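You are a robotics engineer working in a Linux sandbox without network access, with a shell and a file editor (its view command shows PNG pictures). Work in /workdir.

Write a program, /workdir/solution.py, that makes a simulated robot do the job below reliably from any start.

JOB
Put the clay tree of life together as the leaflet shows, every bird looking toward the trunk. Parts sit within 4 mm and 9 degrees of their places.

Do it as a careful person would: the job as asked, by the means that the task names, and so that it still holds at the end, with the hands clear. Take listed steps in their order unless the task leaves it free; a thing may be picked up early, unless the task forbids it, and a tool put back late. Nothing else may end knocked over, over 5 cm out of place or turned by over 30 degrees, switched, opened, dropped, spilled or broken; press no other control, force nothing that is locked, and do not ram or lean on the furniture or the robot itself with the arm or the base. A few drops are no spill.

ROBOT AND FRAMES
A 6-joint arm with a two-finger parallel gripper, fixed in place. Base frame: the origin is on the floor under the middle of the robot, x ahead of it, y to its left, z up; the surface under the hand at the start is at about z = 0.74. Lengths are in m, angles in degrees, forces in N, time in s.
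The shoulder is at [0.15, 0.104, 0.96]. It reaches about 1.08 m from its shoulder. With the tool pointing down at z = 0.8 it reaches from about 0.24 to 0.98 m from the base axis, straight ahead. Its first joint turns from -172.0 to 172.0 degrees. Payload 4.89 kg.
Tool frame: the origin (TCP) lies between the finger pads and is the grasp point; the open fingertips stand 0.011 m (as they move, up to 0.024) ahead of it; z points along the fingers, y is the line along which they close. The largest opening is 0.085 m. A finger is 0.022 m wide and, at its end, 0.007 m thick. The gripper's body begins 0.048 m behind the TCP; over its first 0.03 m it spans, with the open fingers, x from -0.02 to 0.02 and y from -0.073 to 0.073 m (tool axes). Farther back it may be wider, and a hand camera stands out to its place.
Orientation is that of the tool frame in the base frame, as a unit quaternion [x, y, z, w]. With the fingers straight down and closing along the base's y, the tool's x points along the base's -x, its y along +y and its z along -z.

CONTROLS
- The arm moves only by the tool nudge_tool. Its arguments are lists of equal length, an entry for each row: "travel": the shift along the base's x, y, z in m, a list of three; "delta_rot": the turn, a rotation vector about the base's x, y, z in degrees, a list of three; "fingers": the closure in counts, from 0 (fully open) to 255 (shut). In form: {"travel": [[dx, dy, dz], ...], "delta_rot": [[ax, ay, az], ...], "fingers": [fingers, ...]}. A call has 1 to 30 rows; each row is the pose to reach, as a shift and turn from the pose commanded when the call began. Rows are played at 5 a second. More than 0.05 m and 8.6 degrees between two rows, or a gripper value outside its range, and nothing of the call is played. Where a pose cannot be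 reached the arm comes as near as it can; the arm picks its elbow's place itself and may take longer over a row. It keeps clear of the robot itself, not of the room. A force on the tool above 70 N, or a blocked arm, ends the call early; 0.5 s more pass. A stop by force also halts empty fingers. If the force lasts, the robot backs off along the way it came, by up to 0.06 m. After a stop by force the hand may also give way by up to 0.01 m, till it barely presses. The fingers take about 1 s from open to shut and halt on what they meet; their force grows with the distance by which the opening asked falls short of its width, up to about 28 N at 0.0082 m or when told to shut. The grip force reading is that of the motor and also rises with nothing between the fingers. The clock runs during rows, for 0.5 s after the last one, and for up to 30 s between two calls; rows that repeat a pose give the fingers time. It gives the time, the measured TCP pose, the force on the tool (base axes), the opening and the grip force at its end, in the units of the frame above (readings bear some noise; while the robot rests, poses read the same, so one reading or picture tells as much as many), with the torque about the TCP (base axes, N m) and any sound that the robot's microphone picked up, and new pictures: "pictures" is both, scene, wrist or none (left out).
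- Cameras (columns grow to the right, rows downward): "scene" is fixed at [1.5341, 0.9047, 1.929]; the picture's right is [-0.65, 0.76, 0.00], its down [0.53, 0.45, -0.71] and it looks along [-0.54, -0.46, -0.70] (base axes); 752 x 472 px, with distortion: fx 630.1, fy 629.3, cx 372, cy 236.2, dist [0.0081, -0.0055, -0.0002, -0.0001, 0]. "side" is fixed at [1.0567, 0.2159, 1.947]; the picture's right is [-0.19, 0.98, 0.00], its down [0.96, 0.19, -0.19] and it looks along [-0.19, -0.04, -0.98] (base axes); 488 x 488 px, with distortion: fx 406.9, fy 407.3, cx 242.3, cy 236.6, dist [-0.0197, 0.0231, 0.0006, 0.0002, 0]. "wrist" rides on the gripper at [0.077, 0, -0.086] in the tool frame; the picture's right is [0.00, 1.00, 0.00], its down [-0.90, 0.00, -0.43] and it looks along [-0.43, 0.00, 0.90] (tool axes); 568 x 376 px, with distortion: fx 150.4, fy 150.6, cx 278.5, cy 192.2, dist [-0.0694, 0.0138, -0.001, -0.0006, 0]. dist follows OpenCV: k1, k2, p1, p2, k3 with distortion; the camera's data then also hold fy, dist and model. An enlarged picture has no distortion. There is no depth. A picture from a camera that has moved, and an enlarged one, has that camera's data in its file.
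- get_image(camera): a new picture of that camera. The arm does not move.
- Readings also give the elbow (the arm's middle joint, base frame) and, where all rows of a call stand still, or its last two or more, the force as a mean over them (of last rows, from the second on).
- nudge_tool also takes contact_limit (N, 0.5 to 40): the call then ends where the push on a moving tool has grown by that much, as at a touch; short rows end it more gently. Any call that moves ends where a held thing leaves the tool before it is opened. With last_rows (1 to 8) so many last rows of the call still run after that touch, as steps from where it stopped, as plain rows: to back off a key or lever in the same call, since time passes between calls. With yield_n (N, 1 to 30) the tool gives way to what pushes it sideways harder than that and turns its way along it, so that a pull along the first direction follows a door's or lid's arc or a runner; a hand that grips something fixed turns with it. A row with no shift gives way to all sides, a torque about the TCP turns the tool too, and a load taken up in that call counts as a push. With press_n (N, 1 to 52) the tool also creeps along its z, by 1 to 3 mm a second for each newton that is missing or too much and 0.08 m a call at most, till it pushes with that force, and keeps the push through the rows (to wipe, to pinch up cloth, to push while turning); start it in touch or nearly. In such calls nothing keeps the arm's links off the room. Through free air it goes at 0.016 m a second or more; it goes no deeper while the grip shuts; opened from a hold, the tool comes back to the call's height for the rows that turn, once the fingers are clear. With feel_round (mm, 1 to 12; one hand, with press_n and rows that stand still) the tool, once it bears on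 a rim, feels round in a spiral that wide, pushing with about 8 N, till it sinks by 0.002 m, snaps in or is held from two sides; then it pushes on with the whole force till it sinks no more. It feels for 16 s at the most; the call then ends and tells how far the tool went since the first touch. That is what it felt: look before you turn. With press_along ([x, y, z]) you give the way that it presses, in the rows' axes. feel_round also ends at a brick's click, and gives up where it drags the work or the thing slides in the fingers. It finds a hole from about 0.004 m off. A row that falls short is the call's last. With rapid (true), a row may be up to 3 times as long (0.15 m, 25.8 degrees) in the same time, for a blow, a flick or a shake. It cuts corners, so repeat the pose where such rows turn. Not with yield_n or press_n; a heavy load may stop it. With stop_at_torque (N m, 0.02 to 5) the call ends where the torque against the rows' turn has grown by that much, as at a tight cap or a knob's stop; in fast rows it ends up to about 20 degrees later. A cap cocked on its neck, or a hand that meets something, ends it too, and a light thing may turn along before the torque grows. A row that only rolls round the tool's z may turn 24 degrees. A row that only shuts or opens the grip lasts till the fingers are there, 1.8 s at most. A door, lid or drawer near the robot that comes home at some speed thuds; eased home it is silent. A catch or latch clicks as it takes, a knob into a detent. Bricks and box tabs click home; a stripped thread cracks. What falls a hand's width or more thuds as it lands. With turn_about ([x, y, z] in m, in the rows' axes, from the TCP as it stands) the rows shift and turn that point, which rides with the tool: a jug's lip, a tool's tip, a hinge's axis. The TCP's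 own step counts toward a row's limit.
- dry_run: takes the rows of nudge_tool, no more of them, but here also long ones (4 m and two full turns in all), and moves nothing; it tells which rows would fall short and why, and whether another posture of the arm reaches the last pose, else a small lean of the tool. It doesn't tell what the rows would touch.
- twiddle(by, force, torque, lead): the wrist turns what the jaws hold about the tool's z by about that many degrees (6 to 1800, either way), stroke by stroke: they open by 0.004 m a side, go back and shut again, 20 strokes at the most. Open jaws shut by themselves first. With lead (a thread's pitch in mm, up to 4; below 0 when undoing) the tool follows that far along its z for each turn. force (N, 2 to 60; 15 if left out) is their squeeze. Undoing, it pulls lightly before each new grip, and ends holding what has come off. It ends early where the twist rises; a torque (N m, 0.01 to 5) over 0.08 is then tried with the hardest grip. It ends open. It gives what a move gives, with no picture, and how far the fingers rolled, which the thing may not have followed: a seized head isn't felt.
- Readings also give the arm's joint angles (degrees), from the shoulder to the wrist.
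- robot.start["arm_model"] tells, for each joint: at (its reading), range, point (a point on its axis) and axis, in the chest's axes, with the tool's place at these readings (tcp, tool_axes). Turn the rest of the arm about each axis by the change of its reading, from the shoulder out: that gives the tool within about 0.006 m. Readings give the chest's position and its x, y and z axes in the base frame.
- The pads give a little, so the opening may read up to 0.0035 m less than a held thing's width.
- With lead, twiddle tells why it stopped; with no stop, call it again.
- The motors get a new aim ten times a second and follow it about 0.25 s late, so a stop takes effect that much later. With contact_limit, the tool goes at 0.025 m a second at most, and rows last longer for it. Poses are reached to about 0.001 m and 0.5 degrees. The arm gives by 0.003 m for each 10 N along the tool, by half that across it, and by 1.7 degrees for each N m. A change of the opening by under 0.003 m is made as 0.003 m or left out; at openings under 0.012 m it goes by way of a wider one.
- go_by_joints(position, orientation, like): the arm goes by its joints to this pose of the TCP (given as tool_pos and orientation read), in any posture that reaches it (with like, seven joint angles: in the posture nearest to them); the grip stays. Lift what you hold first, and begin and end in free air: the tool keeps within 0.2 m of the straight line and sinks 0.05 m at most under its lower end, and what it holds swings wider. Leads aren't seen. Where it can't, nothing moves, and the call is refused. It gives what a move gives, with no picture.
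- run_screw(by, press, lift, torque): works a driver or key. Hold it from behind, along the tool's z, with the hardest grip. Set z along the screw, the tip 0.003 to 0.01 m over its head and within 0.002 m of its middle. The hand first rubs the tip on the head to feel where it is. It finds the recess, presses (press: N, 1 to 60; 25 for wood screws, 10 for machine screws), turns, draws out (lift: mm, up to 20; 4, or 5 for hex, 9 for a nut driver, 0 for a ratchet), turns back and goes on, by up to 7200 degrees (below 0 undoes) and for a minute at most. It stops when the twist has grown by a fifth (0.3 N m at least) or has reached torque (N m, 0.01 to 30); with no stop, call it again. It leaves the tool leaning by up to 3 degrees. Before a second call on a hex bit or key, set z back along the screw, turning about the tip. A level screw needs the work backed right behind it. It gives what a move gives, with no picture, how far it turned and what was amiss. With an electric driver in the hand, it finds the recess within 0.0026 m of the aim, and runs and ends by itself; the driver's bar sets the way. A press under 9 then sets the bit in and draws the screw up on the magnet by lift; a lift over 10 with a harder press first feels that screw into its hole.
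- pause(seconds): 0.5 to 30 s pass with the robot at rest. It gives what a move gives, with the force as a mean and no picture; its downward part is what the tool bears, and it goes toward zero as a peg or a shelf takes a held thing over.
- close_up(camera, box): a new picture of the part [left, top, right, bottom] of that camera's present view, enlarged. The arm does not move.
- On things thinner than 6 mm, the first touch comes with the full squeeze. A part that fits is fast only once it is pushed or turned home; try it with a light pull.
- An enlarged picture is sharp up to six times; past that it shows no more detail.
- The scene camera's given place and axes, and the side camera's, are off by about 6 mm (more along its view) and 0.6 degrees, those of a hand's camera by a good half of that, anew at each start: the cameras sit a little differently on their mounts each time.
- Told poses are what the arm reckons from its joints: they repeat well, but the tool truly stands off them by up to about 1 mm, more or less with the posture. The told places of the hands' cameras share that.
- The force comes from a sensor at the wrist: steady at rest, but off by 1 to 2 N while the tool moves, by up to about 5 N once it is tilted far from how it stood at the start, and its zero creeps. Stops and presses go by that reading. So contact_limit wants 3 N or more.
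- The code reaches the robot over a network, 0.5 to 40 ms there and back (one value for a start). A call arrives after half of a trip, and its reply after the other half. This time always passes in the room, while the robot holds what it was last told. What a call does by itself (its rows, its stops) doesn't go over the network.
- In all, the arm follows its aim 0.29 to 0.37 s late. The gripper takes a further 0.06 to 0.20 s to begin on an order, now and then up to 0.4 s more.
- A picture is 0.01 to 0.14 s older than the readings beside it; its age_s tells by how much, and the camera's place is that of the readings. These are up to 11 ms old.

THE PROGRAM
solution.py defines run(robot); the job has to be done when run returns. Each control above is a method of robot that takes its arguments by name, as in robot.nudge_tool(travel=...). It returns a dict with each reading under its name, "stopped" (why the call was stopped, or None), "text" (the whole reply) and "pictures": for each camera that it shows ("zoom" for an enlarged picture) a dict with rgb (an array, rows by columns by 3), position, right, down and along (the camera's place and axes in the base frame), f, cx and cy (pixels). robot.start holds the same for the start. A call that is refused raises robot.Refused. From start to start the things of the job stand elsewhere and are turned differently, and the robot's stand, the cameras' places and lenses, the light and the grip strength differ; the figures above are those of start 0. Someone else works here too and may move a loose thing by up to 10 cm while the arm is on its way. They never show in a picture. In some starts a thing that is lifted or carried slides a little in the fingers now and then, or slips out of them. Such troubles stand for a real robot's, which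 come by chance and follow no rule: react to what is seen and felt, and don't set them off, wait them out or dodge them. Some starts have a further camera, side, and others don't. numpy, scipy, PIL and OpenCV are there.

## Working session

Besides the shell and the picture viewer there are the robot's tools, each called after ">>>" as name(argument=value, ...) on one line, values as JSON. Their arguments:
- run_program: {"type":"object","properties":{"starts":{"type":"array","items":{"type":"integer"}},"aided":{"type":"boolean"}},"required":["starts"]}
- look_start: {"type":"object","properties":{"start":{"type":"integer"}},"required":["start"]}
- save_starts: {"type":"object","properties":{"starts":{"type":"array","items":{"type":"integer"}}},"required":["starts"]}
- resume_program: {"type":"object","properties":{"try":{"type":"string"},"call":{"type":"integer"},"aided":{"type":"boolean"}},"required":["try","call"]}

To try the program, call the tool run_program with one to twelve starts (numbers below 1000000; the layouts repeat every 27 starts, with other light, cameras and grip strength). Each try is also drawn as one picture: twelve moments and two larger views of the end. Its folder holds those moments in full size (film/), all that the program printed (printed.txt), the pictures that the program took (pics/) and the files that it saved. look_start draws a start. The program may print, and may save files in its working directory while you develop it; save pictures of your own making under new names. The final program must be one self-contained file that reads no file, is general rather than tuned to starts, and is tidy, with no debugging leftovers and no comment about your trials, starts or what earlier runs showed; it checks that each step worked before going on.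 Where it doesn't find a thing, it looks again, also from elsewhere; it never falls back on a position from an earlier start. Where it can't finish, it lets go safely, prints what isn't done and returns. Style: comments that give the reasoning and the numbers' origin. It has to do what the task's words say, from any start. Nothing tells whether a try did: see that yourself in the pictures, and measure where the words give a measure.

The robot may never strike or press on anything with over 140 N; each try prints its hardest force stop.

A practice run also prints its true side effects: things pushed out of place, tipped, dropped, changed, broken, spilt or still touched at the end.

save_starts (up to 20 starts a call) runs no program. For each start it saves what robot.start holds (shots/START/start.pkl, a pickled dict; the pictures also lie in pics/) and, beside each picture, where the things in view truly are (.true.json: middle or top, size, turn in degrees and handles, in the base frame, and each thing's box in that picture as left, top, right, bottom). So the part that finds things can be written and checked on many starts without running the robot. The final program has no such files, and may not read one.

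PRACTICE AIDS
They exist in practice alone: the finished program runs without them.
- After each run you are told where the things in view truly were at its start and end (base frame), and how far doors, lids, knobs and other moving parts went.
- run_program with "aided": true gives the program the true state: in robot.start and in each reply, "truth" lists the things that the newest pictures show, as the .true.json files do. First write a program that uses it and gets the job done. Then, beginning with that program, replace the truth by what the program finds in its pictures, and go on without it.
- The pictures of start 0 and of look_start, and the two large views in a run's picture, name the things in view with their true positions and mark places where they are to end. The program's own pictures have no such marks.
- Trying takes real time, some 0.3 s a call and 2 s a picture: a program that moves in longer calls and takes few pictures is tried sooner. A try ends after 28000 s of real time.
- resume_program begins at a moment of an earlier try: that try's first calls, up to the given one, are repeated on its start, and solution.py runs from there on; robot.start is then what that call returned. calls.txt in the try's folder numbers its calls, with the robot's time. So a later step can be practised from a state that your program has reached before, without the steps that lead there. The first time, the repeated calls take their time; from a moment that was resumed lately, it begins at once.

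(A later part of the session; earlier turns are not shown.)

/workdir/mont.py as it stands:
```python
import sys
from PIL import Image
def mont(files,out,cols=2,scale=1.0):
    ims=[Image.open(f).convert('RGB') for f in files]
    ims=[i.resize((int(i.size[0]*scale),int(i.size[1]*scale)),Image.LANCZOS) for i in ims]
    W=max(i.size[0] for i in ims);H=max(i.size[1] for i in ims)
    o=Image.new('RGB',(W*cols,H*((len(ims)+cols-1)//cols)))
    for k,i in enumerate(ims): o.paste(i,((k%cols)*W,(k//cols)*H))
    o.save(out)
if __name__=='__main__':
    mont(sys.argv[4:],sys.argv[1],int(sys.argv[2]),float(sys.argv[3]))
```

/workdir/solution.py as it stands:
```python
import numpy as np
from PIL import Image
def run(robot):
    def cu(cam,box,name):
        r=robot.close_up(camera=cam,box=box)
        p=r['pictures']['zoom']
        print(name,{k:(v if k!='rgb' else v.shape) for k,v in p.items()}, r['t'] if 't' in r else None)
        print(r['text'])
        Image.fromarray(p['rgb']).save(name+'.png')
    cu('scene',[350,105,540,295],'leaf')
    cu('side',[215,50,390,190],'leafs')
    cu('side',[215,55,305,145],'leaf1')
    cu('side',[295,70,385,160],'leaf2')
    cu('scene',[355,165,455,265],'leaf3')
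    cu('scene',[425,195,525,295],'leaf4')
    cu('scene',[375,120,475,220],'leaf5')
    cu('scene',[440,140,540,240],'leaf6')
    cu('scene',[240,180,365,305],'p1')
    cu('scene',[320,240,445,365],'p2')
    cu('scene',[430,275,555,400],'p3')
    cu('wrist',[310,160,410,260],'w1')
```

View /tmp/m.png

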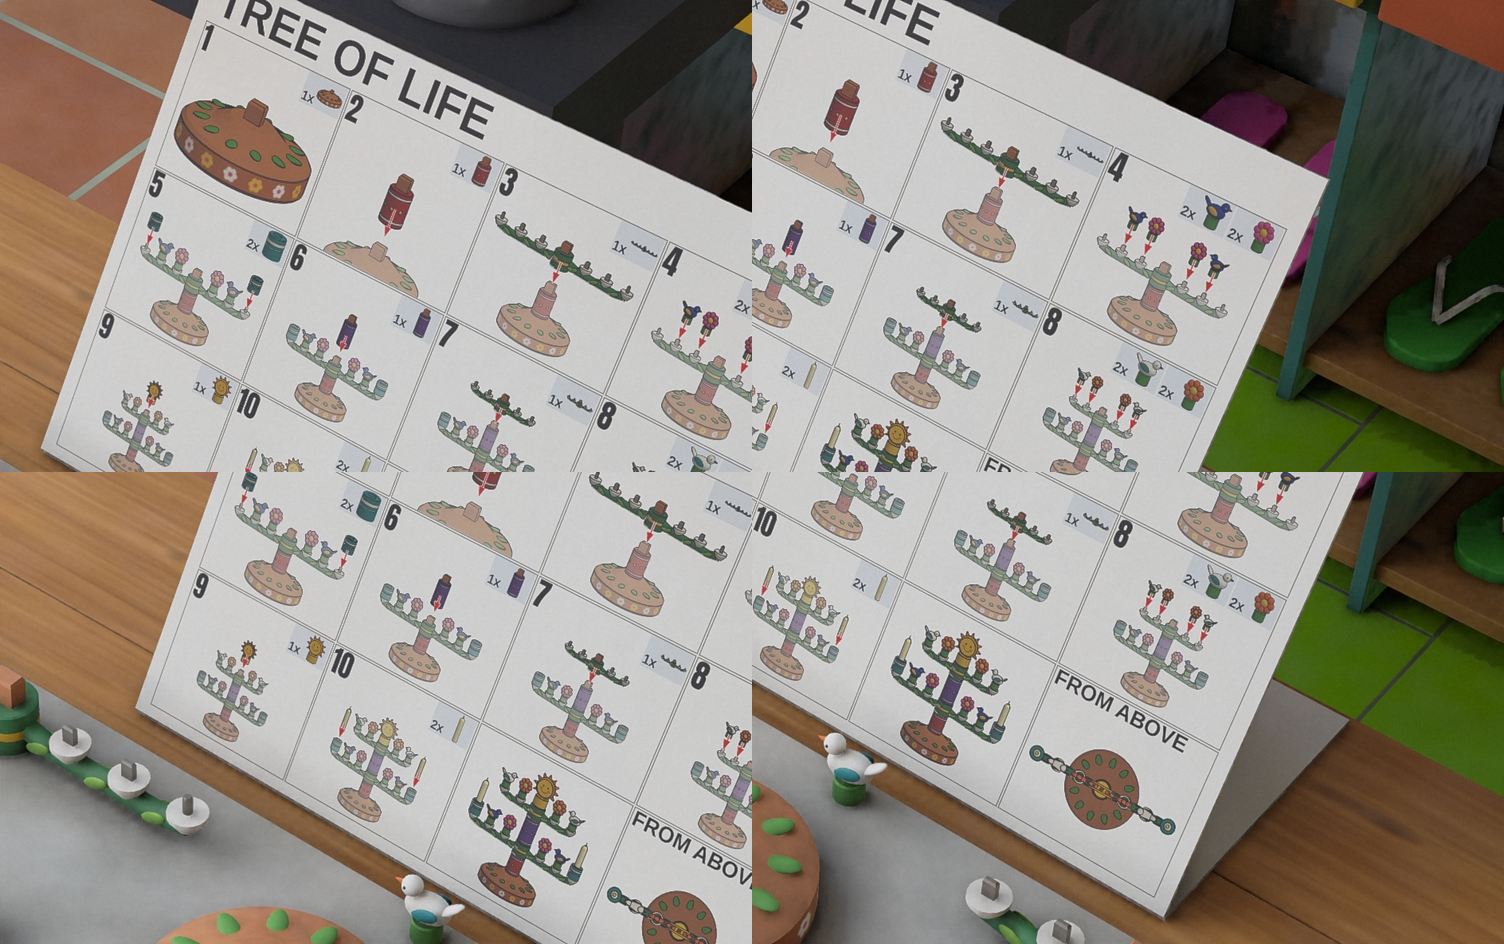

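View /tmp/m2.png

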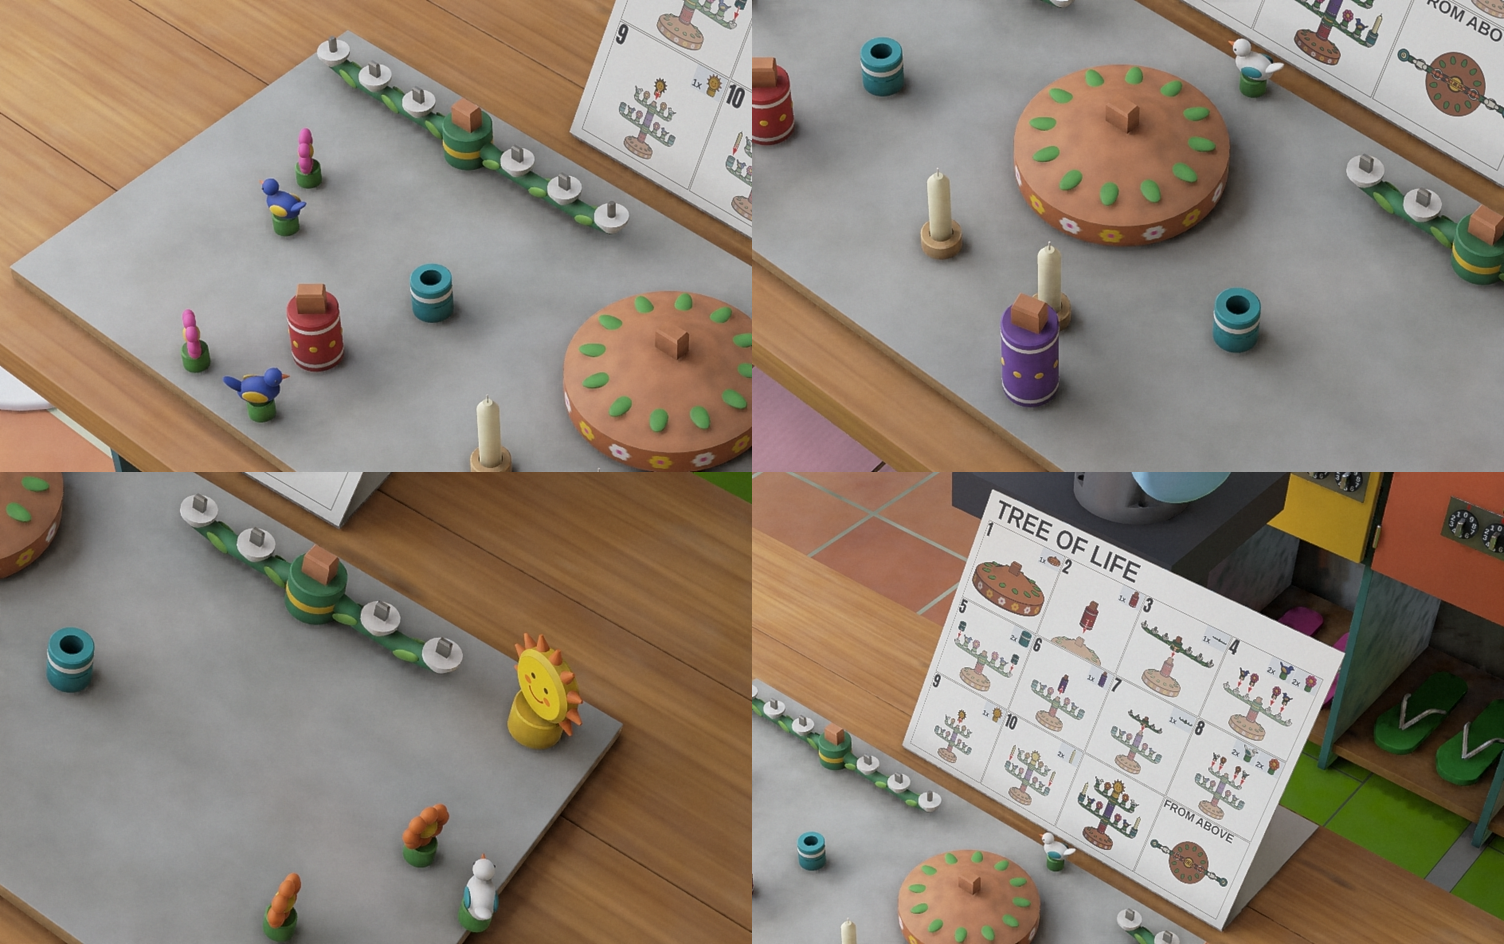

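```bash
cd /workdir; python3 - <<'E'
import json,glob,pickle
import numpy as np
for s in range(14):
    seen={}
    for f in sorted(glob.glob(f'shots/{s}/pics/*.true.json')):
        d=json.load(open(f))
        for t in d['things']:
            seen[(t['name'],tuple(t['centre']))]=t
    st=pickle.load(open(f'shots/{s}/start.pkl','rb'))
    foot=[t for t in seen.values() if t['name']=='tree foot'][0]
    C=np.array([t['centre'] for t in seen.values()])
    print(s,len(seen),'foot',foot['centre'],foot['yaw'],'x',C[:,0].min(),C[:,0].max(),'y',C[:,1].min(),C[:,1].max(),'tool',st['tool_pos'],st['orientation'],'chest',st['chest position'],list(st['pictures']), np.round(st['pictures']['scene']['position'],2))
    for t in seen.values():
        if t['tilt']!=0 or abs(t['foot_top_z'][0]-foot['foot_top_z'][0])>0.001 or t['name'] not in('tree foot','short trunk piece','long bough','clay flower','clay bird','candle cup','short candle','tall trunk piece','short bough'): print('    ',t)
    print('     boughs',[(t['name'],t['centre'][:2],t['yaw']) for t in seen.values() if 'bough' in t['name']])
E
```

```text
0 16 foot [0.726, 0.271, 0.781] 90.0 x 0.616 0.911 y -0.052 0.644 tool [0.5534, -0.2502, 1.0615] [0.0, 1.0, 0.0, 0.0] chest [0.0, -0.0, 0.9601] ['scene', 'wrist', 'side'] [1.53 0.9  1.93]
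     boughs [('long bough', [0.643, 0.016], 90.0), ('short bough', [0.644, 0.496], 90.0)]
1 16 foot [0.635, 0.123, 0.781] 89.0 x 0.532 0.829 y -0.219 0.413 tool [0.5467, -0.1236, 1.0984] [0.001, 1.0, 0.0, 0.0] chest [0.0, -0.0, 0.96] ['scene', 'wrist', 'side'] [0.97 0.79 1.52]
     boughs [('long bough', [0.55, -0.131], 89.0), ('short bough', [0.557, 0.349], 89.0)]
2 16 foot [0.628, 0.275, 0.781] 90.0 x 0.546 0.871 y -0.089 0.574 tool [0.5035, -0.1345, 1.002] [0.0, 1.0, 0.001, 0.0] chest [-0.0001, 0.0, 0.96] ['scene', 'wrist', 'side'] [1.62 1.27 1.93]
     {'name': 'candle cup', 'centre': [0.871, 0.215, 0.754], 'size': [0.028, 0.028, 0.03], 'yaw': 78.0, 'tilt': 90, 'foot_top_z': [0.735, 0.773]}
     boughs [('long bough', [0.546, 0.02], 90.0), ('short bough', [0.572, 0.574], -82.0)]
3 16 foot [0.652, 0.228, 0.781] 174.0 x 0.541 0.811 y -0.146 0.567 tool [0.4726, 0.2618, 1.0246] [-0.001, 1.0, 0.0, -0.001] chest [-0.0, 0.0, 0.9601] ['scene', 'wrist', 'side'] [0.95 0.77 1.73]
     boughs [('long bough', [0.546, -0.039], 88.0), ('short bough', [0.541, 0.567], 79.0)]
4 16 foot [0.628, 0.226, 0.781] 91.0 x 0.521 0.814 y -0.087 0.696 tool [0.3637, 0.4764, 1.0066] [0.0, 1.0, 0.0, 0.001] chest [0.0001, -0.0, 0.9599] ['scene', 'wrist', 'side'] [ 0.94 -0.23  1.68]
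     {'name': 'clay flower', 'centre': [0.683, 0.696, 0.748], 'size': [0.032, 0.018, 0.045], 'yaw': -174.0, 'tilt': 99, 'foot_top_z': [0.735, 0.761]}
     boughs [('long bough', [0.55, -0.03], 91.0), ('short bough', [0.786, 0.511], -98.0)]
5 16 foot [0.692, 0.237, 0.781] 91.0 x 0.608 0.882 y -0.099 0.584 tool [0.526, -0.1136, 1.0526] [0.0, 1.0, 0.0, 0.0] chest [0.0001, -0.0001, 0.9601] ['scene', 'wrist', 'side'] [1.16 0.69 1.61]
     boughs [('long bough', [0.612, -0.019], 91.0), ('short bough', [0.608, 0.461], 91.0)]
6 16 foot [0.631, 0.305, 0.781] 91.0 x 0.539 0.822 y -0.061 0.671 tool [0.4335, 0.3309, 1.0799] [0.0, 1.0, 0.0, 0.0] chest [-0.0, -0.0001, 0.9601] ['scene', 'wrist', 'side'] [ 1.07 -0.29  1.55]
     boughs [('long bough', [0.555, 0.048], 91.0), ('short bough', [0.642, 0.633], 85.0)]
7 16 foot [0.635, 0.13, 0.781] 89.0 x 0.515 0.816 y -0.195 0.44 tool [0.3531, 0.4107, 1.1037] [0.0, 1.0, 0.0, 0.0] chest [0.0001, -0.0001, 0.9601] ['scene', 'wrist', 'side'] [1.05 0.63 1.64]
     boughs [('long bough', [0.548, -0.123], 89.0), ('short bough', [0.558, 0.357], 89.0)]
8 16 foot [0.741, 0.181, 0.781] 91.0 x 0.625 0.937 y -0.144 0.505 tool [0.3756, 0.4989, 1.024] [0.0, 1.0, 0.0, 0.0] chest [0.0, 0.0001, 0.9599] ['scene', 'wrist', 'side'] [ 1.33 -0.32  1.43]
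     boughs [('long bough', [0.663, -0.076], 91.0), ('short bough', [0.649, 0.505], 178.0)]
9 16 foot [0.635, 0.238, 0.781] 91.0 x 0.533 0.815 y -0.091 0.578 tool [0.5603, 0.0197, 1.0271] [0.0, 1.0, 0.0, 0.0] chest [-0.0001, 0.0001, 0.9599] ['scene', 'wrist', 'side'] [1.07 0.77 1.74]
     boughs [('long bough', [0.559, -0.019], 91.0), ('short bough', [0.547, 0.461], 91.0)]
10 16 foot [0.678, 0.125, 0.781] 90.0 x 0.538 0.839 y -0.203 0.491 tool [0.5473, -0.122, 1.1069] [0.0, 1.0, -0.001, 0.001] chest [0.0001, 0.0, 0.9599] ['scene', 'wrist', 'side'] [ 1.   -0.54  1.53]
     {'name': 'clay flower', 'centre': [0.538, -0.107, 0.762], 'size': [0.032, 0.018, 0.045], 'yaw': -2.0, 'tilt': 0, 'foot_top_z': [0.74, 0.785], 'box': [281, 141, 287, 154]}
     boughs [('long bough', [0.596, -0.13], 90.0), ('short bough', [0.596, 0.35], 90.0)]
11 16 foot [0.536, 0.434, 0.781] 136.0 x 0.194 0.879 y 0.17 0.67 tool [0.1338, 0.4905, 1.0964] [0.0, 1.0, 0.0, 0.0] chest [0.0001, -0.0001, 0.9601] ['scene', 'wrist', 'side'] [0.46 1.31 1.4 ]
     boughs [('long bough', [0.663, 0.198], 136.0), ('short bough', [0.332, 0.506], 154.0)]
12 16 foot [0.737, 0.267, 0.781] 90.0 x 0.644 0.917 y -0.107 0.635 tool [0.6324, -0.0568, 1.0475] [0.001, 1.0, 0.0, 0.0] chest [-0.0001, 0.0001, 0.9601] ['scene', 'wrist', 'side'] [1.18 1.06 1.46]
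     boughs [('long bough', [0.654, 0.012], 90.0), ('short bough', [0.644, 0.577], -143.0)]
13 16 foot [0.628, 0.225, 0.781] 90.0 x 0.527 0.847 y -0.131 0.667 tool [0.5031, -0.1463, 1.0667] [0.0, 1.0, 0.0, 0.0] chest [0.0001, 0.0, 0.96] ['scene', 'wrist', 'side'] [1.05 0.93 1.58]
     {'name': 'clay bird', 'centre': [0.847, 0.158, 0.76], 'size': [0.042, 0.018, 0.04], 'yaw': 74.0, 'tilt': 0, 'foot_top_z': [0.74, 0.78]}
     {'name': 'short bough', 'centre': [0.654, 0.667, 0.768], 'size': [0.204, 0.036, 0.047], 'yaw': 10.0, 'tilt': 21, 'foot_top_z': [0.733, 0.804], 'box': [506, 176, 580, 232]}
     boughs [('long bough', [0.546, -0.03], 90.0), ('short bough', [0.654, 0.667], 10.0)]
```

```bash
cd /workdir; python3 mont.py /tmp/m.png 2 1 shots/{6,7,8,9,10,11,12,13}/pics/000_scene.png
```

```text
(no output)
```

View /tmp/m.png

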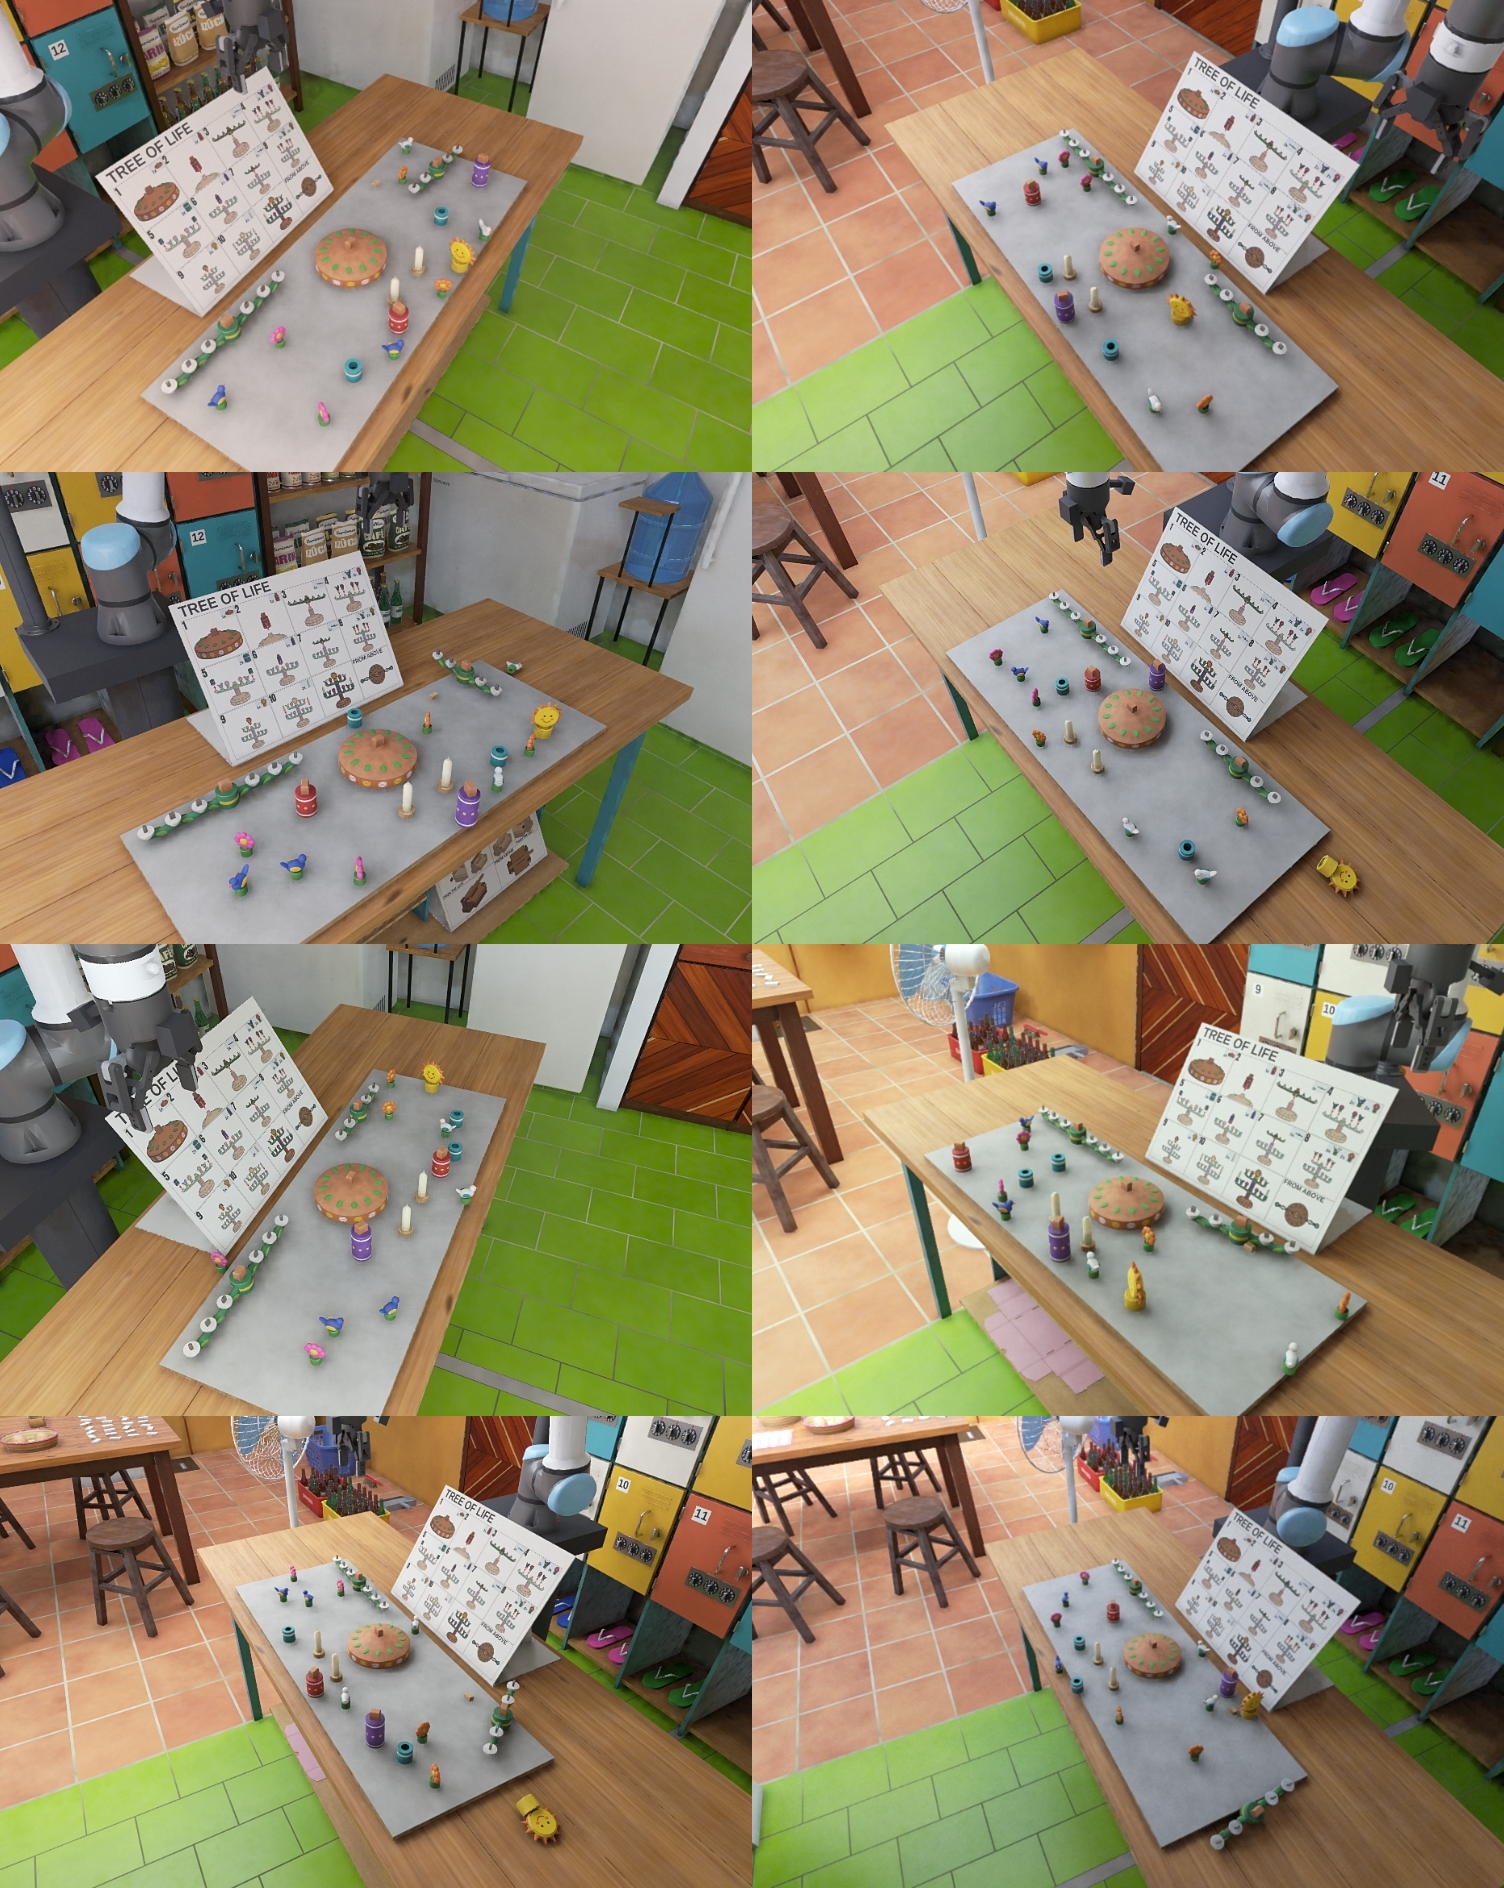

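```bash
mkdir -p /workdir/dev; cd /workdir/dev; cat > base0.py <<'E'
import numpy as np, cv2, pickle, time
from scipy.spatial.transform import Rotation as Rot
from PIL import Image
def rz(a): return Rot.from_euler('z',a,degrees=True).as_matrix()
def ry(a): return Rot.from_euler('y',a,degrees=True).as_matrix()
def rx(a): return Rot.from_euler('x',a,degrees=True).as_matrix()
DOWN=np.diag([-1.,1,-1])
class A:
    def __init__(s,robot):
        s.r=robot; s.take(robot.start); s.f=0
        w=robot.start['pictures'].get('wrist') or robot.get_image(camera='wrist')['pictures']['wrist']
        s.w=w
        s.Rc=s.R.T@np.array([w['right'],w['down'],w['along']]).T; s.pc=s.R.T@(w['position']-s.p)
        s.shots=[]
    def take(s,r):
        s.p=np.array(r['tool_pos']); s.R=Rot.from_quat(r['orientation']).as_matrix(); s.last=r
    def move(s,p=None,R=None,f=None,step=0.04,dstep=8,hold=0,**kw):
        p=s.p if p is None else np.array(p,float); R=s.R if R is None else R
        if f is not None: s.f=int(f)
        d=p-s.p; rv=np.degrees(Rot.from_matrix(R@s.R.T).as_rotvec())
        n=max(1,int(np.ceil(max(np.linalg.norm(d)/step,np.linalg.norm(rv)/dstep))))
        if n+hold>30:
            k=28/n
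            r=s.move(s.p+d*k*0.999,Rot.from_rotvec(np.radians(rv*k*0.999)).as_matrix()@s.R,None,step,dstep,0,**kw)
            if r['stopped']: return r
            return s.move(p,R,None,step,dstep,hold,**kw)
        ks=[(i+1)/n for i in range(n)]+[1]*hold
        r=s.r.nudge_tool(travel=[(d*k).tolist() for k in ks],delta_rot=[(rv*k).tolist() for k in ks],fingers=[s.f]*len(ks),**kw)
        s.take(r); return r
    def project(s,X):
        Rc=s.R@s.Rc; pc=s.p+s.R@s.pc; w=s.w
        K=np.array([[w['f'],0,w['cx']],[0,w['fy'],w['cy']],[0,0,1]])
        c=(np.atleast_2d(X)-pc)@Rc
        return cv2.projectPoints(c,np.zeros(3),np.zeros(3),K,np.array(w['dist']))[0][:,0]
    def zoom(s,X,rad,name):
        X=np.array(X)
        uv=s.project(X+rad*np.vstack([np.eye(3),-np.eye(3)]))
        lo=uv.min(0);hi=uv.max(0)
        box=[int(max(0,lo[0])),int(max(0,lo[1])),int(min(568,hi[0])),int(min(376,hi[1]))]
        r=s.r.close_up(camera='wrist',box=box)
        p=dict(r['pictures']['zoom']); p['tool_p']=s.p.copy(); p['tool_R']=s.R.copy(); p['name']=name; p['width']=s.last['width']; p['box']=box
        s.shots.append(p); return p
    def view(s,X,yaw,tilt,dist,off=0):
        """camera axis (turned by off toward the tcp) through X"""
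        R=rz(yaw)@ry(-tilt)@DOWN
        a=np.radians(25.5+off)
        ray=R@np.array([-np.sin(a),0,np.cos(a)])
        return np.array(X)-ray*dist-R@s.pc,R
    def save(s,name='shots.pkl'): pickle.dump(s.shots,open(name,'wb'))
E
cat > ex1.py <<'E'
def run(robot):
    a=A(robot)
    print(a.pc,a.Rc)
    T=dict(foot=([0.726,0.271,0.785],0.08),trunk=([0.851,0.07,0.783],0.04),lb=([0.643,0.016,0.775],0.06),lbend=([0.643,-0.097,0.775],0.05),
      flower=([0.737,-0.052,0.774],0.03),bird=([0.781,-0.03,0.772],0.03),cup=([0.772,0.101,0.767],0.03),candle=([0.851,0.225,0.785],0.04),
      tall=([0.897,0.339,0.791],0.05),wbird=([0.616,0.296,0.772],0.03),oflower=([0.761,0.644,0.774],0.03),sun=([0.655,0.655,0.79],0.06))
    a.move([0.7,0,1.0])
    for n,(X,rad) in T.items():
        for yaw in (-90,0,90):
            if yaw==0 and n in('wbird',): yaw=-150
            p,R=a.view(X,yaw,0,0.19 if n not in('foot','sun') else 0.22,5)
            r=a.move(p,R,hold=1)
            print(n,yaw,np.round((a.p-p)*1000,1),np.round(np.degrees(Rot.from_matrix(a.R@R.T).as_rotvec()),2),r['joint angles'],r['stopped'],r['contact_force'],r['t'])
            a.zoom(X,rad,f'{n}_{yaw}')
        a.move(a.p+[0,0,0.03],rz(0)@DOWN)
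    print(r['text'])
    a.save()
E
cat base0.py ex1.py > ../solution.py
```

```text
(no output)
```

>>> run_program(starts=[0], aided=true)

```text
start 0: the program ran to its end; ended at 151 s after 85 calls; force stops 0; side effects: none; picture: runs/003_start0/film.png
truly, at the start (base frame, m): tree foot middle [0.726, 0.271, 0.781], turned 90.0 degrees; short trunk piece middle [0.851, 0.07, 0.783], turned -49.0 degrees; long bough middle [0.643, 0.016, 0.775], turned 90.0 degrees; clay flower middle [0.908, 0.015, 0.774], turned -125.0 degrees; clay bird middle [0.911, 0.079, 0.772], turned 135.0 degrees; candle cup middle [0.772, 0.101, 0.767], turned 11.0 degrees; short candle middle [0.851, 0.225, 0.785], turned 90.0 degrees; clay flower middle [0.737, -0.052, 0.774], turned -139.0 degrees; clay bird middle [0.781, -0.03, 0.772], turned -86.0 degrees; candle cup middle [0.788, 0.412, 0.767], turned -31.0 degrees; short candle middle [0.851, 0.315, 0.785], turned 90.0 degrees; tall trunk piece middle [0.897, 0.339, 0.791], turned 104.0 degrees; short bough middle [0.644, 0.496, 0.775], turned 90.0 degrees; clay flower middle [0.853, 0.608, 0.774], turned 7.0 degrees; clay bird middle [0.616, 0.296, 0.772], turned -85.0 degrees; clay flower middle [0.761, 0.644, 0.774], turned 163.0 degrees
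truly, at the end (base frame, m): tree foot middle [0.726, 0.271, 0.781], turned 90.0 degrees; short trunk piece middle [0.851, 0.07, 0.783], turned -49.0 degrees; long bough middle [0.643, 0.016, 0.775], turned 90.0 degrees; clay flower middle [0.908, 0.015, 0.774], turned -125.0 degrees; clay bird middle [0.911, 0.079, 0.772], turned 135.0 degrees; candle cup middle [0.693, 0.161, 0.767], turned 5.0 degrees; short candle middle [0.851, 0.225, 0.785], turned 90.0 degrees; clay flower middle [0.737, -0.052, 0.774], turned -139.0 degrees; clay bird middle [0.781, -0.03, 0.772], turned -86.0 degrees; candle cup middle [0.788, 0.412, 0.767], turned -31.0 degrees; short candle middle [0.851, 0.315, 0.785], turned 90.0 degrees; tall trunk piece middle [0.897, 0.339, 0.791], turned 104.0 degrees; short bough middle [0.644, 0.496, 0.775], turned 90.0 degrees; clay flower middle [0.853, 0.608, 0.774], turned 7.0 degrees; clay bird middle [0.616, 0.296, 0.772], turned -85.0 degrees; clay flower middle [0.761, 0.644, 0.774], turned 163.0 degrees
89.7
candle -90 [-0.1 -0.1 -0.3] [-0.24  0.41 -0.  ] [7.9, 53.5, 0.0, 52.4, 105.5, 90.1, 98.0] None [0.2, -0.8, -0.2] 96.0
candle 0 [-0.4 -0.3  0.5] [ 0.11  0.   -0.34] [6.6, 49.3, 0.0, 60.4, 109.7, 89.9, 6.9] None [1.3, 0.1, -0.3] 99.3
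candle 90 [ 0.9  0.  -0.2] [0.08 0.24 0.16] [5.0, 51.9, 0.0, 55.6, 107.3, 89.9, -85.1] None [0.6, -0.2, -0.4] 102.6
tall -90 [ 0.3 -2.  24. ] [ 0.24 -0.89  1.13] [14.6, 74.2, 0.0, 7.6, 82.6, 90.0, 103.5] stopped in row 13: the arm was blocked (upper arm on something outside); the commanded pose is now the measured one [0.3, -1.3, -0.3] 109.3
tall 0 [ 0.6 -0.3 -0.8] [ 0.   -0.34  0.11] [13.8, 64.3, 0.0, 30.7, 95.4, 90.1, 13.7] None [0.8, -0.9, 0.0] 112.6
tall 90 [-0.3  1.1 -0.3] [-0.24 -0.24  0.16] [12.4, 68.0, 0.0, 23.2, 91.4, 90.2, -77.7] None [0.7, -1.0, -0.7] 115.9
wbird -90 [ 0.3 -0.   0.4] [-0.08 -0.08 -0.08] [17.6, 29.9, 0.0, 97.2, 127.2, 90.1, 107.6] None [0.3, -0.6, -0.8] 122.2
wbird -150 [-0.4  0.4 -0.1] [0.08 0.14 0.16] [16.3, 31.1, 0.0, 95.1, 126.1, 90.0, 166.1] None [0.2, -0.4, -0.8] 124.7
wbird 90 [14.9 27.2  0.3] [ 4.8000e-01 -1.0000e-01  1.1039e+02] [15.8, 30.9, 0.0, 95.5, 126.1, 89.6, 175.5] None [1.2, -0.5, 0.0] 125.8
oflower -90 [-18.8 -52.2   9.2] [ 0.41 -0.57 12.34] [33.5, 77.8, 0.0, 4.7, 83.1, 89.8, 111.1] None [0.1, -1.2, -0.9] 133.4
oflower 0 [ -0.1 -29.8  31.1] [  1.71  -0.37 -70.62] [33.6, 76.0, 0.0, 5.4, 82.9, 89.8, 104.2] stopped in row 3: the arm was blocked (forearm on something outside); the commanded pose is now the measured one [0.3, -0.7, -0.7] 135.5
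oflower 90 [-17.6 -10.2  23.1] [   2.17    1.19 -122.62] [33.3, 76.4, 0.0, 5.6, 83.9, 89.2, 65.9] None [0.4, -1.5, -0.7] 137.3
sun -90 [-0.7 -0.6 -1. ] [ 0.41 -0.08  0.16] [40.7, 77.2, 0.0, 1.1, 78.7, 89.7, 130.6] None [0.9, -1.0, -0.3] 141.2
sun 0 [0.4 1.1 1.3] [-0.11  0.   -0.23] [40.5, 58.6, 0.0, 37.9, 96.4, 90.1, 40.8] None [0.8, -0.7, -0.3] 144.5
sun 90 [ 0.7  0.1 -0.2] [0.   0.16 0.16] [37.1, 58.2, 0.0, 38.9, 97.0, 90.0, -53.1] None [0.7, -0.7, -0.8] 147.8
t: 147.8
tool_pos: [0.6564, 0.62, 0.8934]
orientation: [0.708, -0.706, -0.001, 0.001]
contact_force: [0.7, -0.7, -0.8]
torque: [0.08, 0.1, 0.02]
width: 0.0853
gripper_force: 0.0
joint angles: [37.1, 58.2, 0.0, 38.9, 97.0, 90.0, -53.1]
elbow: [0.3441, 0.2238, 1.184]
joints allow a turn about the tool's z of: [220.0, -120.0]
chest position: [0.0, 0.0001, 0.9598]
chest axes: [[1.0, 0.0, 0.0], [0.0, 1.0, 0.0], [0.0, 0.0, 1.0]]
hardest press of base, trunk or arm so far: 82 N
stops so far: 2
```

```bash
cd /workdir; ls runs; cat runs/003*/printed.txt | head -40
```

```text
002_start0
003_start0
[ 0.0766  0.0007 -0.086 ] [[-1.400e-03 -9.030e-01 -4.297e-01]
 [ 1.000e+00 -1.800e-03  4.000e-04]
 [-1.200e-03 -4.297e-01  9.030e-01]]
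foot -90 [-0.   0.2  0.1] [-0.32 -0.   -0.16] [14.3, 38.4, 0.0, 76.1, 114.4, 90.3, 104.4] None [0.6, -1.3, 0.4] 5.7
foot 0 [ 0.2 -0.3 -0.4] [-0.11  0.34  0.34] [11.9, 32.7, 0.0, 85.7, 118.1, 90.0, 11.7] None [0.5, -0.3, 0.5] 9.0
foot 90 [ 0.3 -0.   0.1] [-0.24  0.24 -0.32] [8.6, 35.3, 0.0, 81.4, 116.4, 90.2, -81.1] None [0.5, -0.2, -0.1] 12.3
trunk -90 [ 0.1 -0.1 -0.8] [-0.16 -0.   -0.4 ] [-3.2, 48.4, 0.0, 62.5, 110.9, 90.1, 87.2] None [0.4, -0.5, 0.0] 18.6
trunk 0 [0.3 0.3 0.3] [0.11 0.   0.11] [-4.8, 45.4, 0.0, 67.9, 113.3, 89.9, -4.9] None [0.8, -0.6, -0.4] 21.9
trunk 90 [-0.2  0.   0.4] [-0.16  0.    0.16] [-6.1, 48.0, 0.0, 63.1, 111.1, 90.1, -96.2] None [0.8, -0.5, 0.1] 25.1
lb -90 [-0.   0.2  0.1] [-0.49 -0.16  0.16] [-9.5, 23.5, 0.0, 107.1, 130.9, 90.5, 80.3] None [0.9, -0.9, -0.8] 31.5
lb 0 [ 0.1 -0.   0.2] [0.11 0.23 0.  ] [-12.2, 21.4, 0.0, 110.2, 131.4, 90.0, -12.3] None [1.0, -0.6, 0.2] 34.8
lb 90 [-0.3 -0.2 -0.2] [ 0.16 -0.    0.16] [-13.7, 23.6, 0.0, 107.0, 130.5, 89.9, -103.9] None [0.5, -0.7, -0.3] 38.1
lbend -90 [-0.2 -0.2 -0.5] [ 0.   -0.16  0.16] [-20.8, 23.9, 0.0, 106.6, 130.7, 89.9, 69.0] None [0.7, -0.6, 0.3] 44.4
lbend 0 [0.5 0.3 0.6] [ 0.23  0.   -0.11] [-23.5, 22.3, 0.0, 108.9, 131.1, 89.8, -23.4] None [0.6, -0.8, -0.5] 47.7
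lbend 90 [-0.4 -0.7 -0.3] [-0.32 -0.16 -0.16] [-24.3, 24.8, 0.0, 105.2, 130.3, 90.2, -114.1] None [0.9, 0.0, -0.5] 51.0
flower -90 [0.7 0.5 0.2] [ 0.   -0.16 -0.  ] [-14.1, 34.1, 0.0, 89.8, 124.0, 90.0, 75.9] None [0.1, -0.6, 0.0] 57.3
flower 0 [-0.3 -0.7 -0.1] [0.23 0.   0.11] [-16.5, 32.0, 0.0, 93.3, 125.3, 89.8, -16.5] None [0.6, -0.8, -0.2] 60.6
flower 90 [ 0.2  0.  -0. ] [ 0.08 -0.08 -0.16] [-17.4, 34.6, 0.0, 88.9, 123.5, 89.9, -107.2] None [0.2, -0.5, -0.3] 63.9
bird -90 [-0.4 -0.   0.4] [ 0.4  -0.24  0.08] [-11.7, 39.1, 0.0, 81.3, 120.5, 89.5, 78.2] None [-0.3, -0.9, -0.2] 70.2
bird 0 [-0.3 -0.1 -0. ] [ 0.   -0.34 -0.11] [-13.6, 36.9, 0.0, 85.2, 122.4, 89.9, -13.5] None [1.1, -0.6, 0.4] 73.5
bird 90 [ 0.3 -0.5 -0.1] [-0.16 -0.16  0.16] [-14.6, 39.6, 0.0, 80.4, 120.2, 90.2, -104.8] None [0.2, -0.2, 0.2] 76.8
cup -90 [-0.2 -0.4  0.2] [ 0.08 -0.08 -0.16] [-1.1, 39.7, 0.0, 81.1, 120.8, 89.9, 89.0] None [1.0, -1.0, -0.2] 83.1
cup 0 [ 0.2  0.7 -0.3] [ 0.23 -0.46 -0.11] [-2.8, 37.1, 0.0, 85.8, 123.3, 89.8, -2.7] None [0.9, 0.4, -0.7] 86.4
cup 90 [-0.4 -0.5 -0. ] [-0.16 -0.32  0.4 ] [-4.3, 39.1, 0.0, 82.2, 121.7, 90.0, -94.7] None [0.6, -0.4, 0.0] 89.7
candle -90 [-0.1 -0.1 -0.3] [-0.24  0.41 -0.  ] [7.9, 53.5, 0.0, 52.4, 105.5, 90.1, 98.0] None [0.2, -0.8, -0.2] 96.0
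candle 0 [-0.4 -0.3  0.5] [ 0.11  0.   -0.34] [6.6, 49.3, 0.0, 60.4, 109.7, 89.9, 6.9] None [1.3, 0.1, -0.3] 99.3
candle 90 [ 0.9  0.  -0.2] [0.08 0.24 0.16] [5.0, 51.9, 0.0, 55.6, 107.3, 89.9, -85.1] None [0.6, -0.2, -0.4] 102.6
tall -90 [ 0.3 -2.  24. ] [ 0.24 -0.89  1.13] [14.6, 74.2, 0.0, 7.6, 82.6, 90.0, 103.5] stopped in row 13: the arm was blocked (upper arm on something outside); the commanded pose is now the measured one [0.3, -1.3, -0.3] 109.3
tall 0 [ 0.6 -0.3 -0.8] [ 0.   -0.34  0.11] [13.8, 64.3, 0.0, 30.7, 95.4, 90.1, 13.7] None [0.8, -0.9, 0.0] 112.6
tall 90 [-0.3  1.1 -0.3] [-0.24 -0.24  0.16] [12.4, 68.0, 0.0, 23.2, 91.4, 90.2, -77.7] None [0.7, -1.0, -0.7] 115.9
wbird -90 [ 0.3 -0.   0.4] [-0.08 -0.08 -0.08] [17.6, 29.9, 0.0, 97.2, 127.2, 90.1, 107.6] None [0.3, -0.6, -0.8] 122.2
wbird -150 [-0.4  0.4 -0.1] [0.08 0.14 0.16] [16.3, 31.1, 0.0, 95.1, 126.1, 90.0, 166.1] None [0.2, -0.4, -0.8] 124.7
wbird 90 [14.9 27.2  0.3] [ 4.8000e-01 -1.0000e-01  1.1039e+02] [15.8, 30.9, 0.0, 95.5, 126.1, 89.6, 175.5] None [1.2, -0.5, 0.0] 125.8
oflower -90 [-18.8 -52.2   9.2] [ 0.41 -0.57 12.34] [33.5, 77.8, 0.0, 4.7, 83.1, 89.8, 111.1] None [0.1, -1.2, -0.9] 133.4
oflower 0 [ -0.1 -29.8  31.1] [  1.71  -0.37 -70.62] [33.6, 76.0, 0.0, 5.4, 82.9, 89.8, 104.2] stopped in row 3: the arm was blocked (forearm on something outside); the commanded pose is now the measured one [0.3, -0.7, -0.7] 135.5
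oflower 90 [-17.6 -10.2  23.1] [   2.17    1.19 -122.62] [33.3, 76.4, 0.0, 5.6, 83.9, 89.2, 65.9] None [0.4, -1.5, -0.7] 137.3
sun -90 [-0.7 -0.6 -1. ] [ 0.41 -0.08  0.16] [40.7, 77.2, 0.0, 1.1, 78.7, 89.7, 130.6] None [0.9, -1.0, -0.3] 141.2
sun 0 [0.4 1.1 1.3] [-0.11  0.   -0.23] [40.5, 58.6, 0.0, 37.9, 96.4, 90.1, 40.8] None [0.8, -0.7, -0.3] 144.5
sun 90 [ 0.7  0.1 -0.2] [0.   0.16 0.16] [37.1, 58.2, 0.0, 38.9, 97.0, 90.0, -53.1] None [0.7, -0.7, -0.8] 147.8
t: 147.8
```

View /workdir/runs/003_start0/film.png

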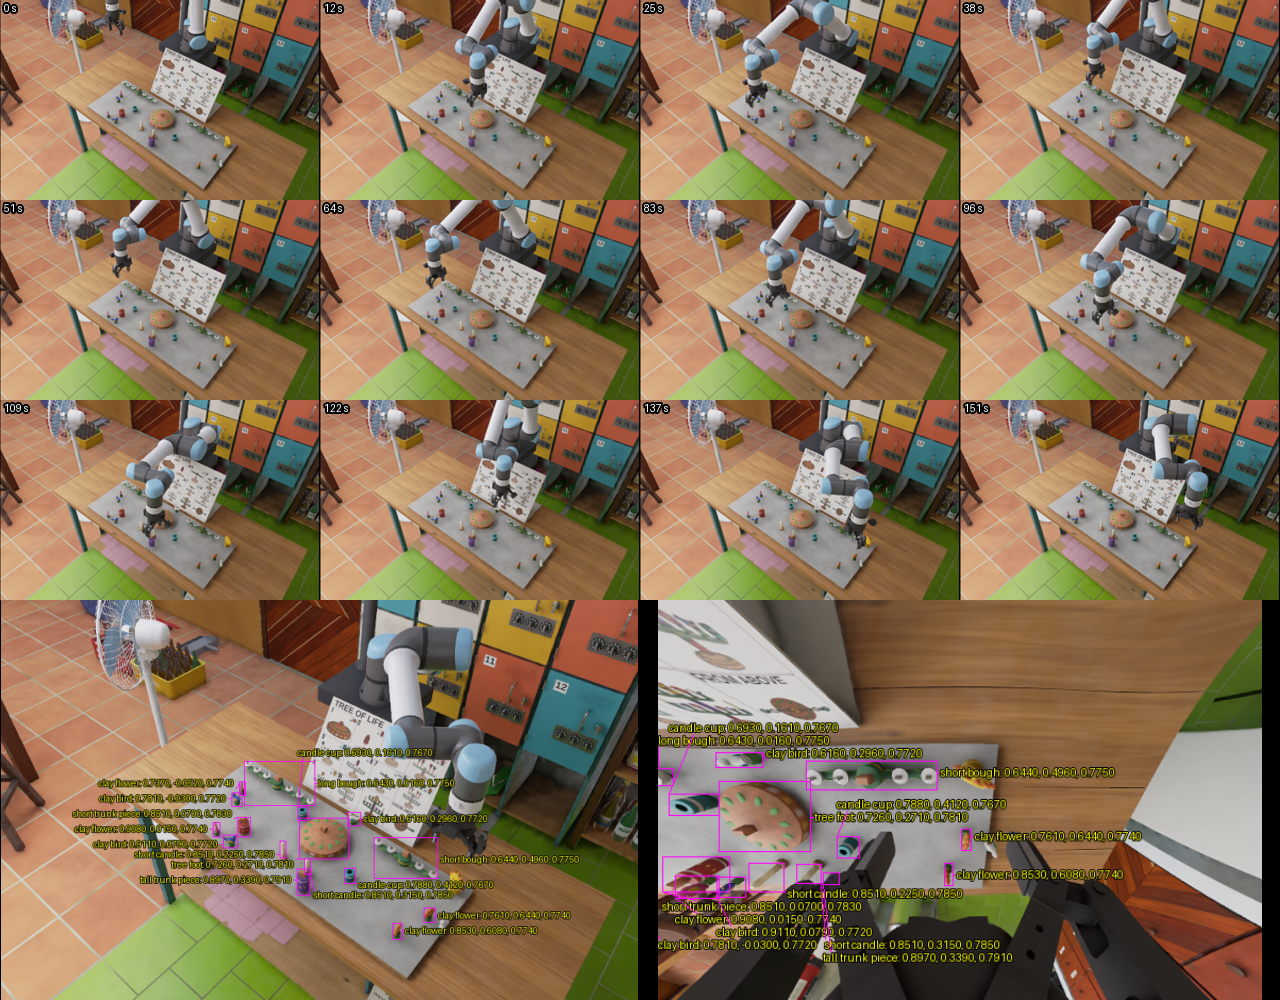

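```bash
cd /workdir; cat > dev/sheet.py <<'E'
import sys,pickle,numpy as np,cv2
def sheet(shots,out,cols=3,crop=True,scale=1):
    ims=[]
    for p in shots:
        im=p['rgb'].copy()
        if crop:
            h,w=im.shape[:2]; im=im[:376,(w-400)//2:(w+400)//2]
        im=cv2.resize(im,None,fx=scale,fy=scale,interpolation=cv2.INTER_CUBIC if scale>1 else cv2.INTER_AREA)
        im=np.ascontiguousarray(im)
        cv2.putText(im,p.get('name',''),(3,14),0,0.5,(255,255,0),1)
        ims.append(im)
    H=max(i.shape[0] for i in ims);W=max(i.shape[1] for i in ims)
    o=np.zeros((H*((len(ims)+cols-1)//cols),W*cols,3),np.uint8)
    for k,i in enumerate(ims): o[(k//cols)*H:(k//cols)*H+i.shape[0],(k%cols)*W:(k%cols)*W+i.shape[1]]=i
    cv2.imwrite(out,o[:,:,::-1])
if __name__=='__main__':
    S=pickle.load(open(sys.argv[1],'rb'))
    sel=[p for p in S if any(p['name'].startswith(a) for a in sys.argv[3:])]
    print([(p['name'],p['f']) for p in sel])
    sheet(sel,'/tmp/m.png',int(sys.argv[2]))
E
python3 dev/sheet.py runs/003_start0/shots.pkl 3 foot trunk lb_ lbend
```

```text
[('foot_-90', 574.8), ('foot_0', 569.0), ('foot_90', 574.8), ('trunk_-90', 1023.4), ('trunk_0', 1005.3), ('trunk_90', 1025.0), ('lb_-90', 674.6), ('lb_0', 666.7), ('lb_90', 666.7), ('lbend_-90', 802.8), ('lbend_0', 815.2), ('lbend_90', 802.8)]
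```

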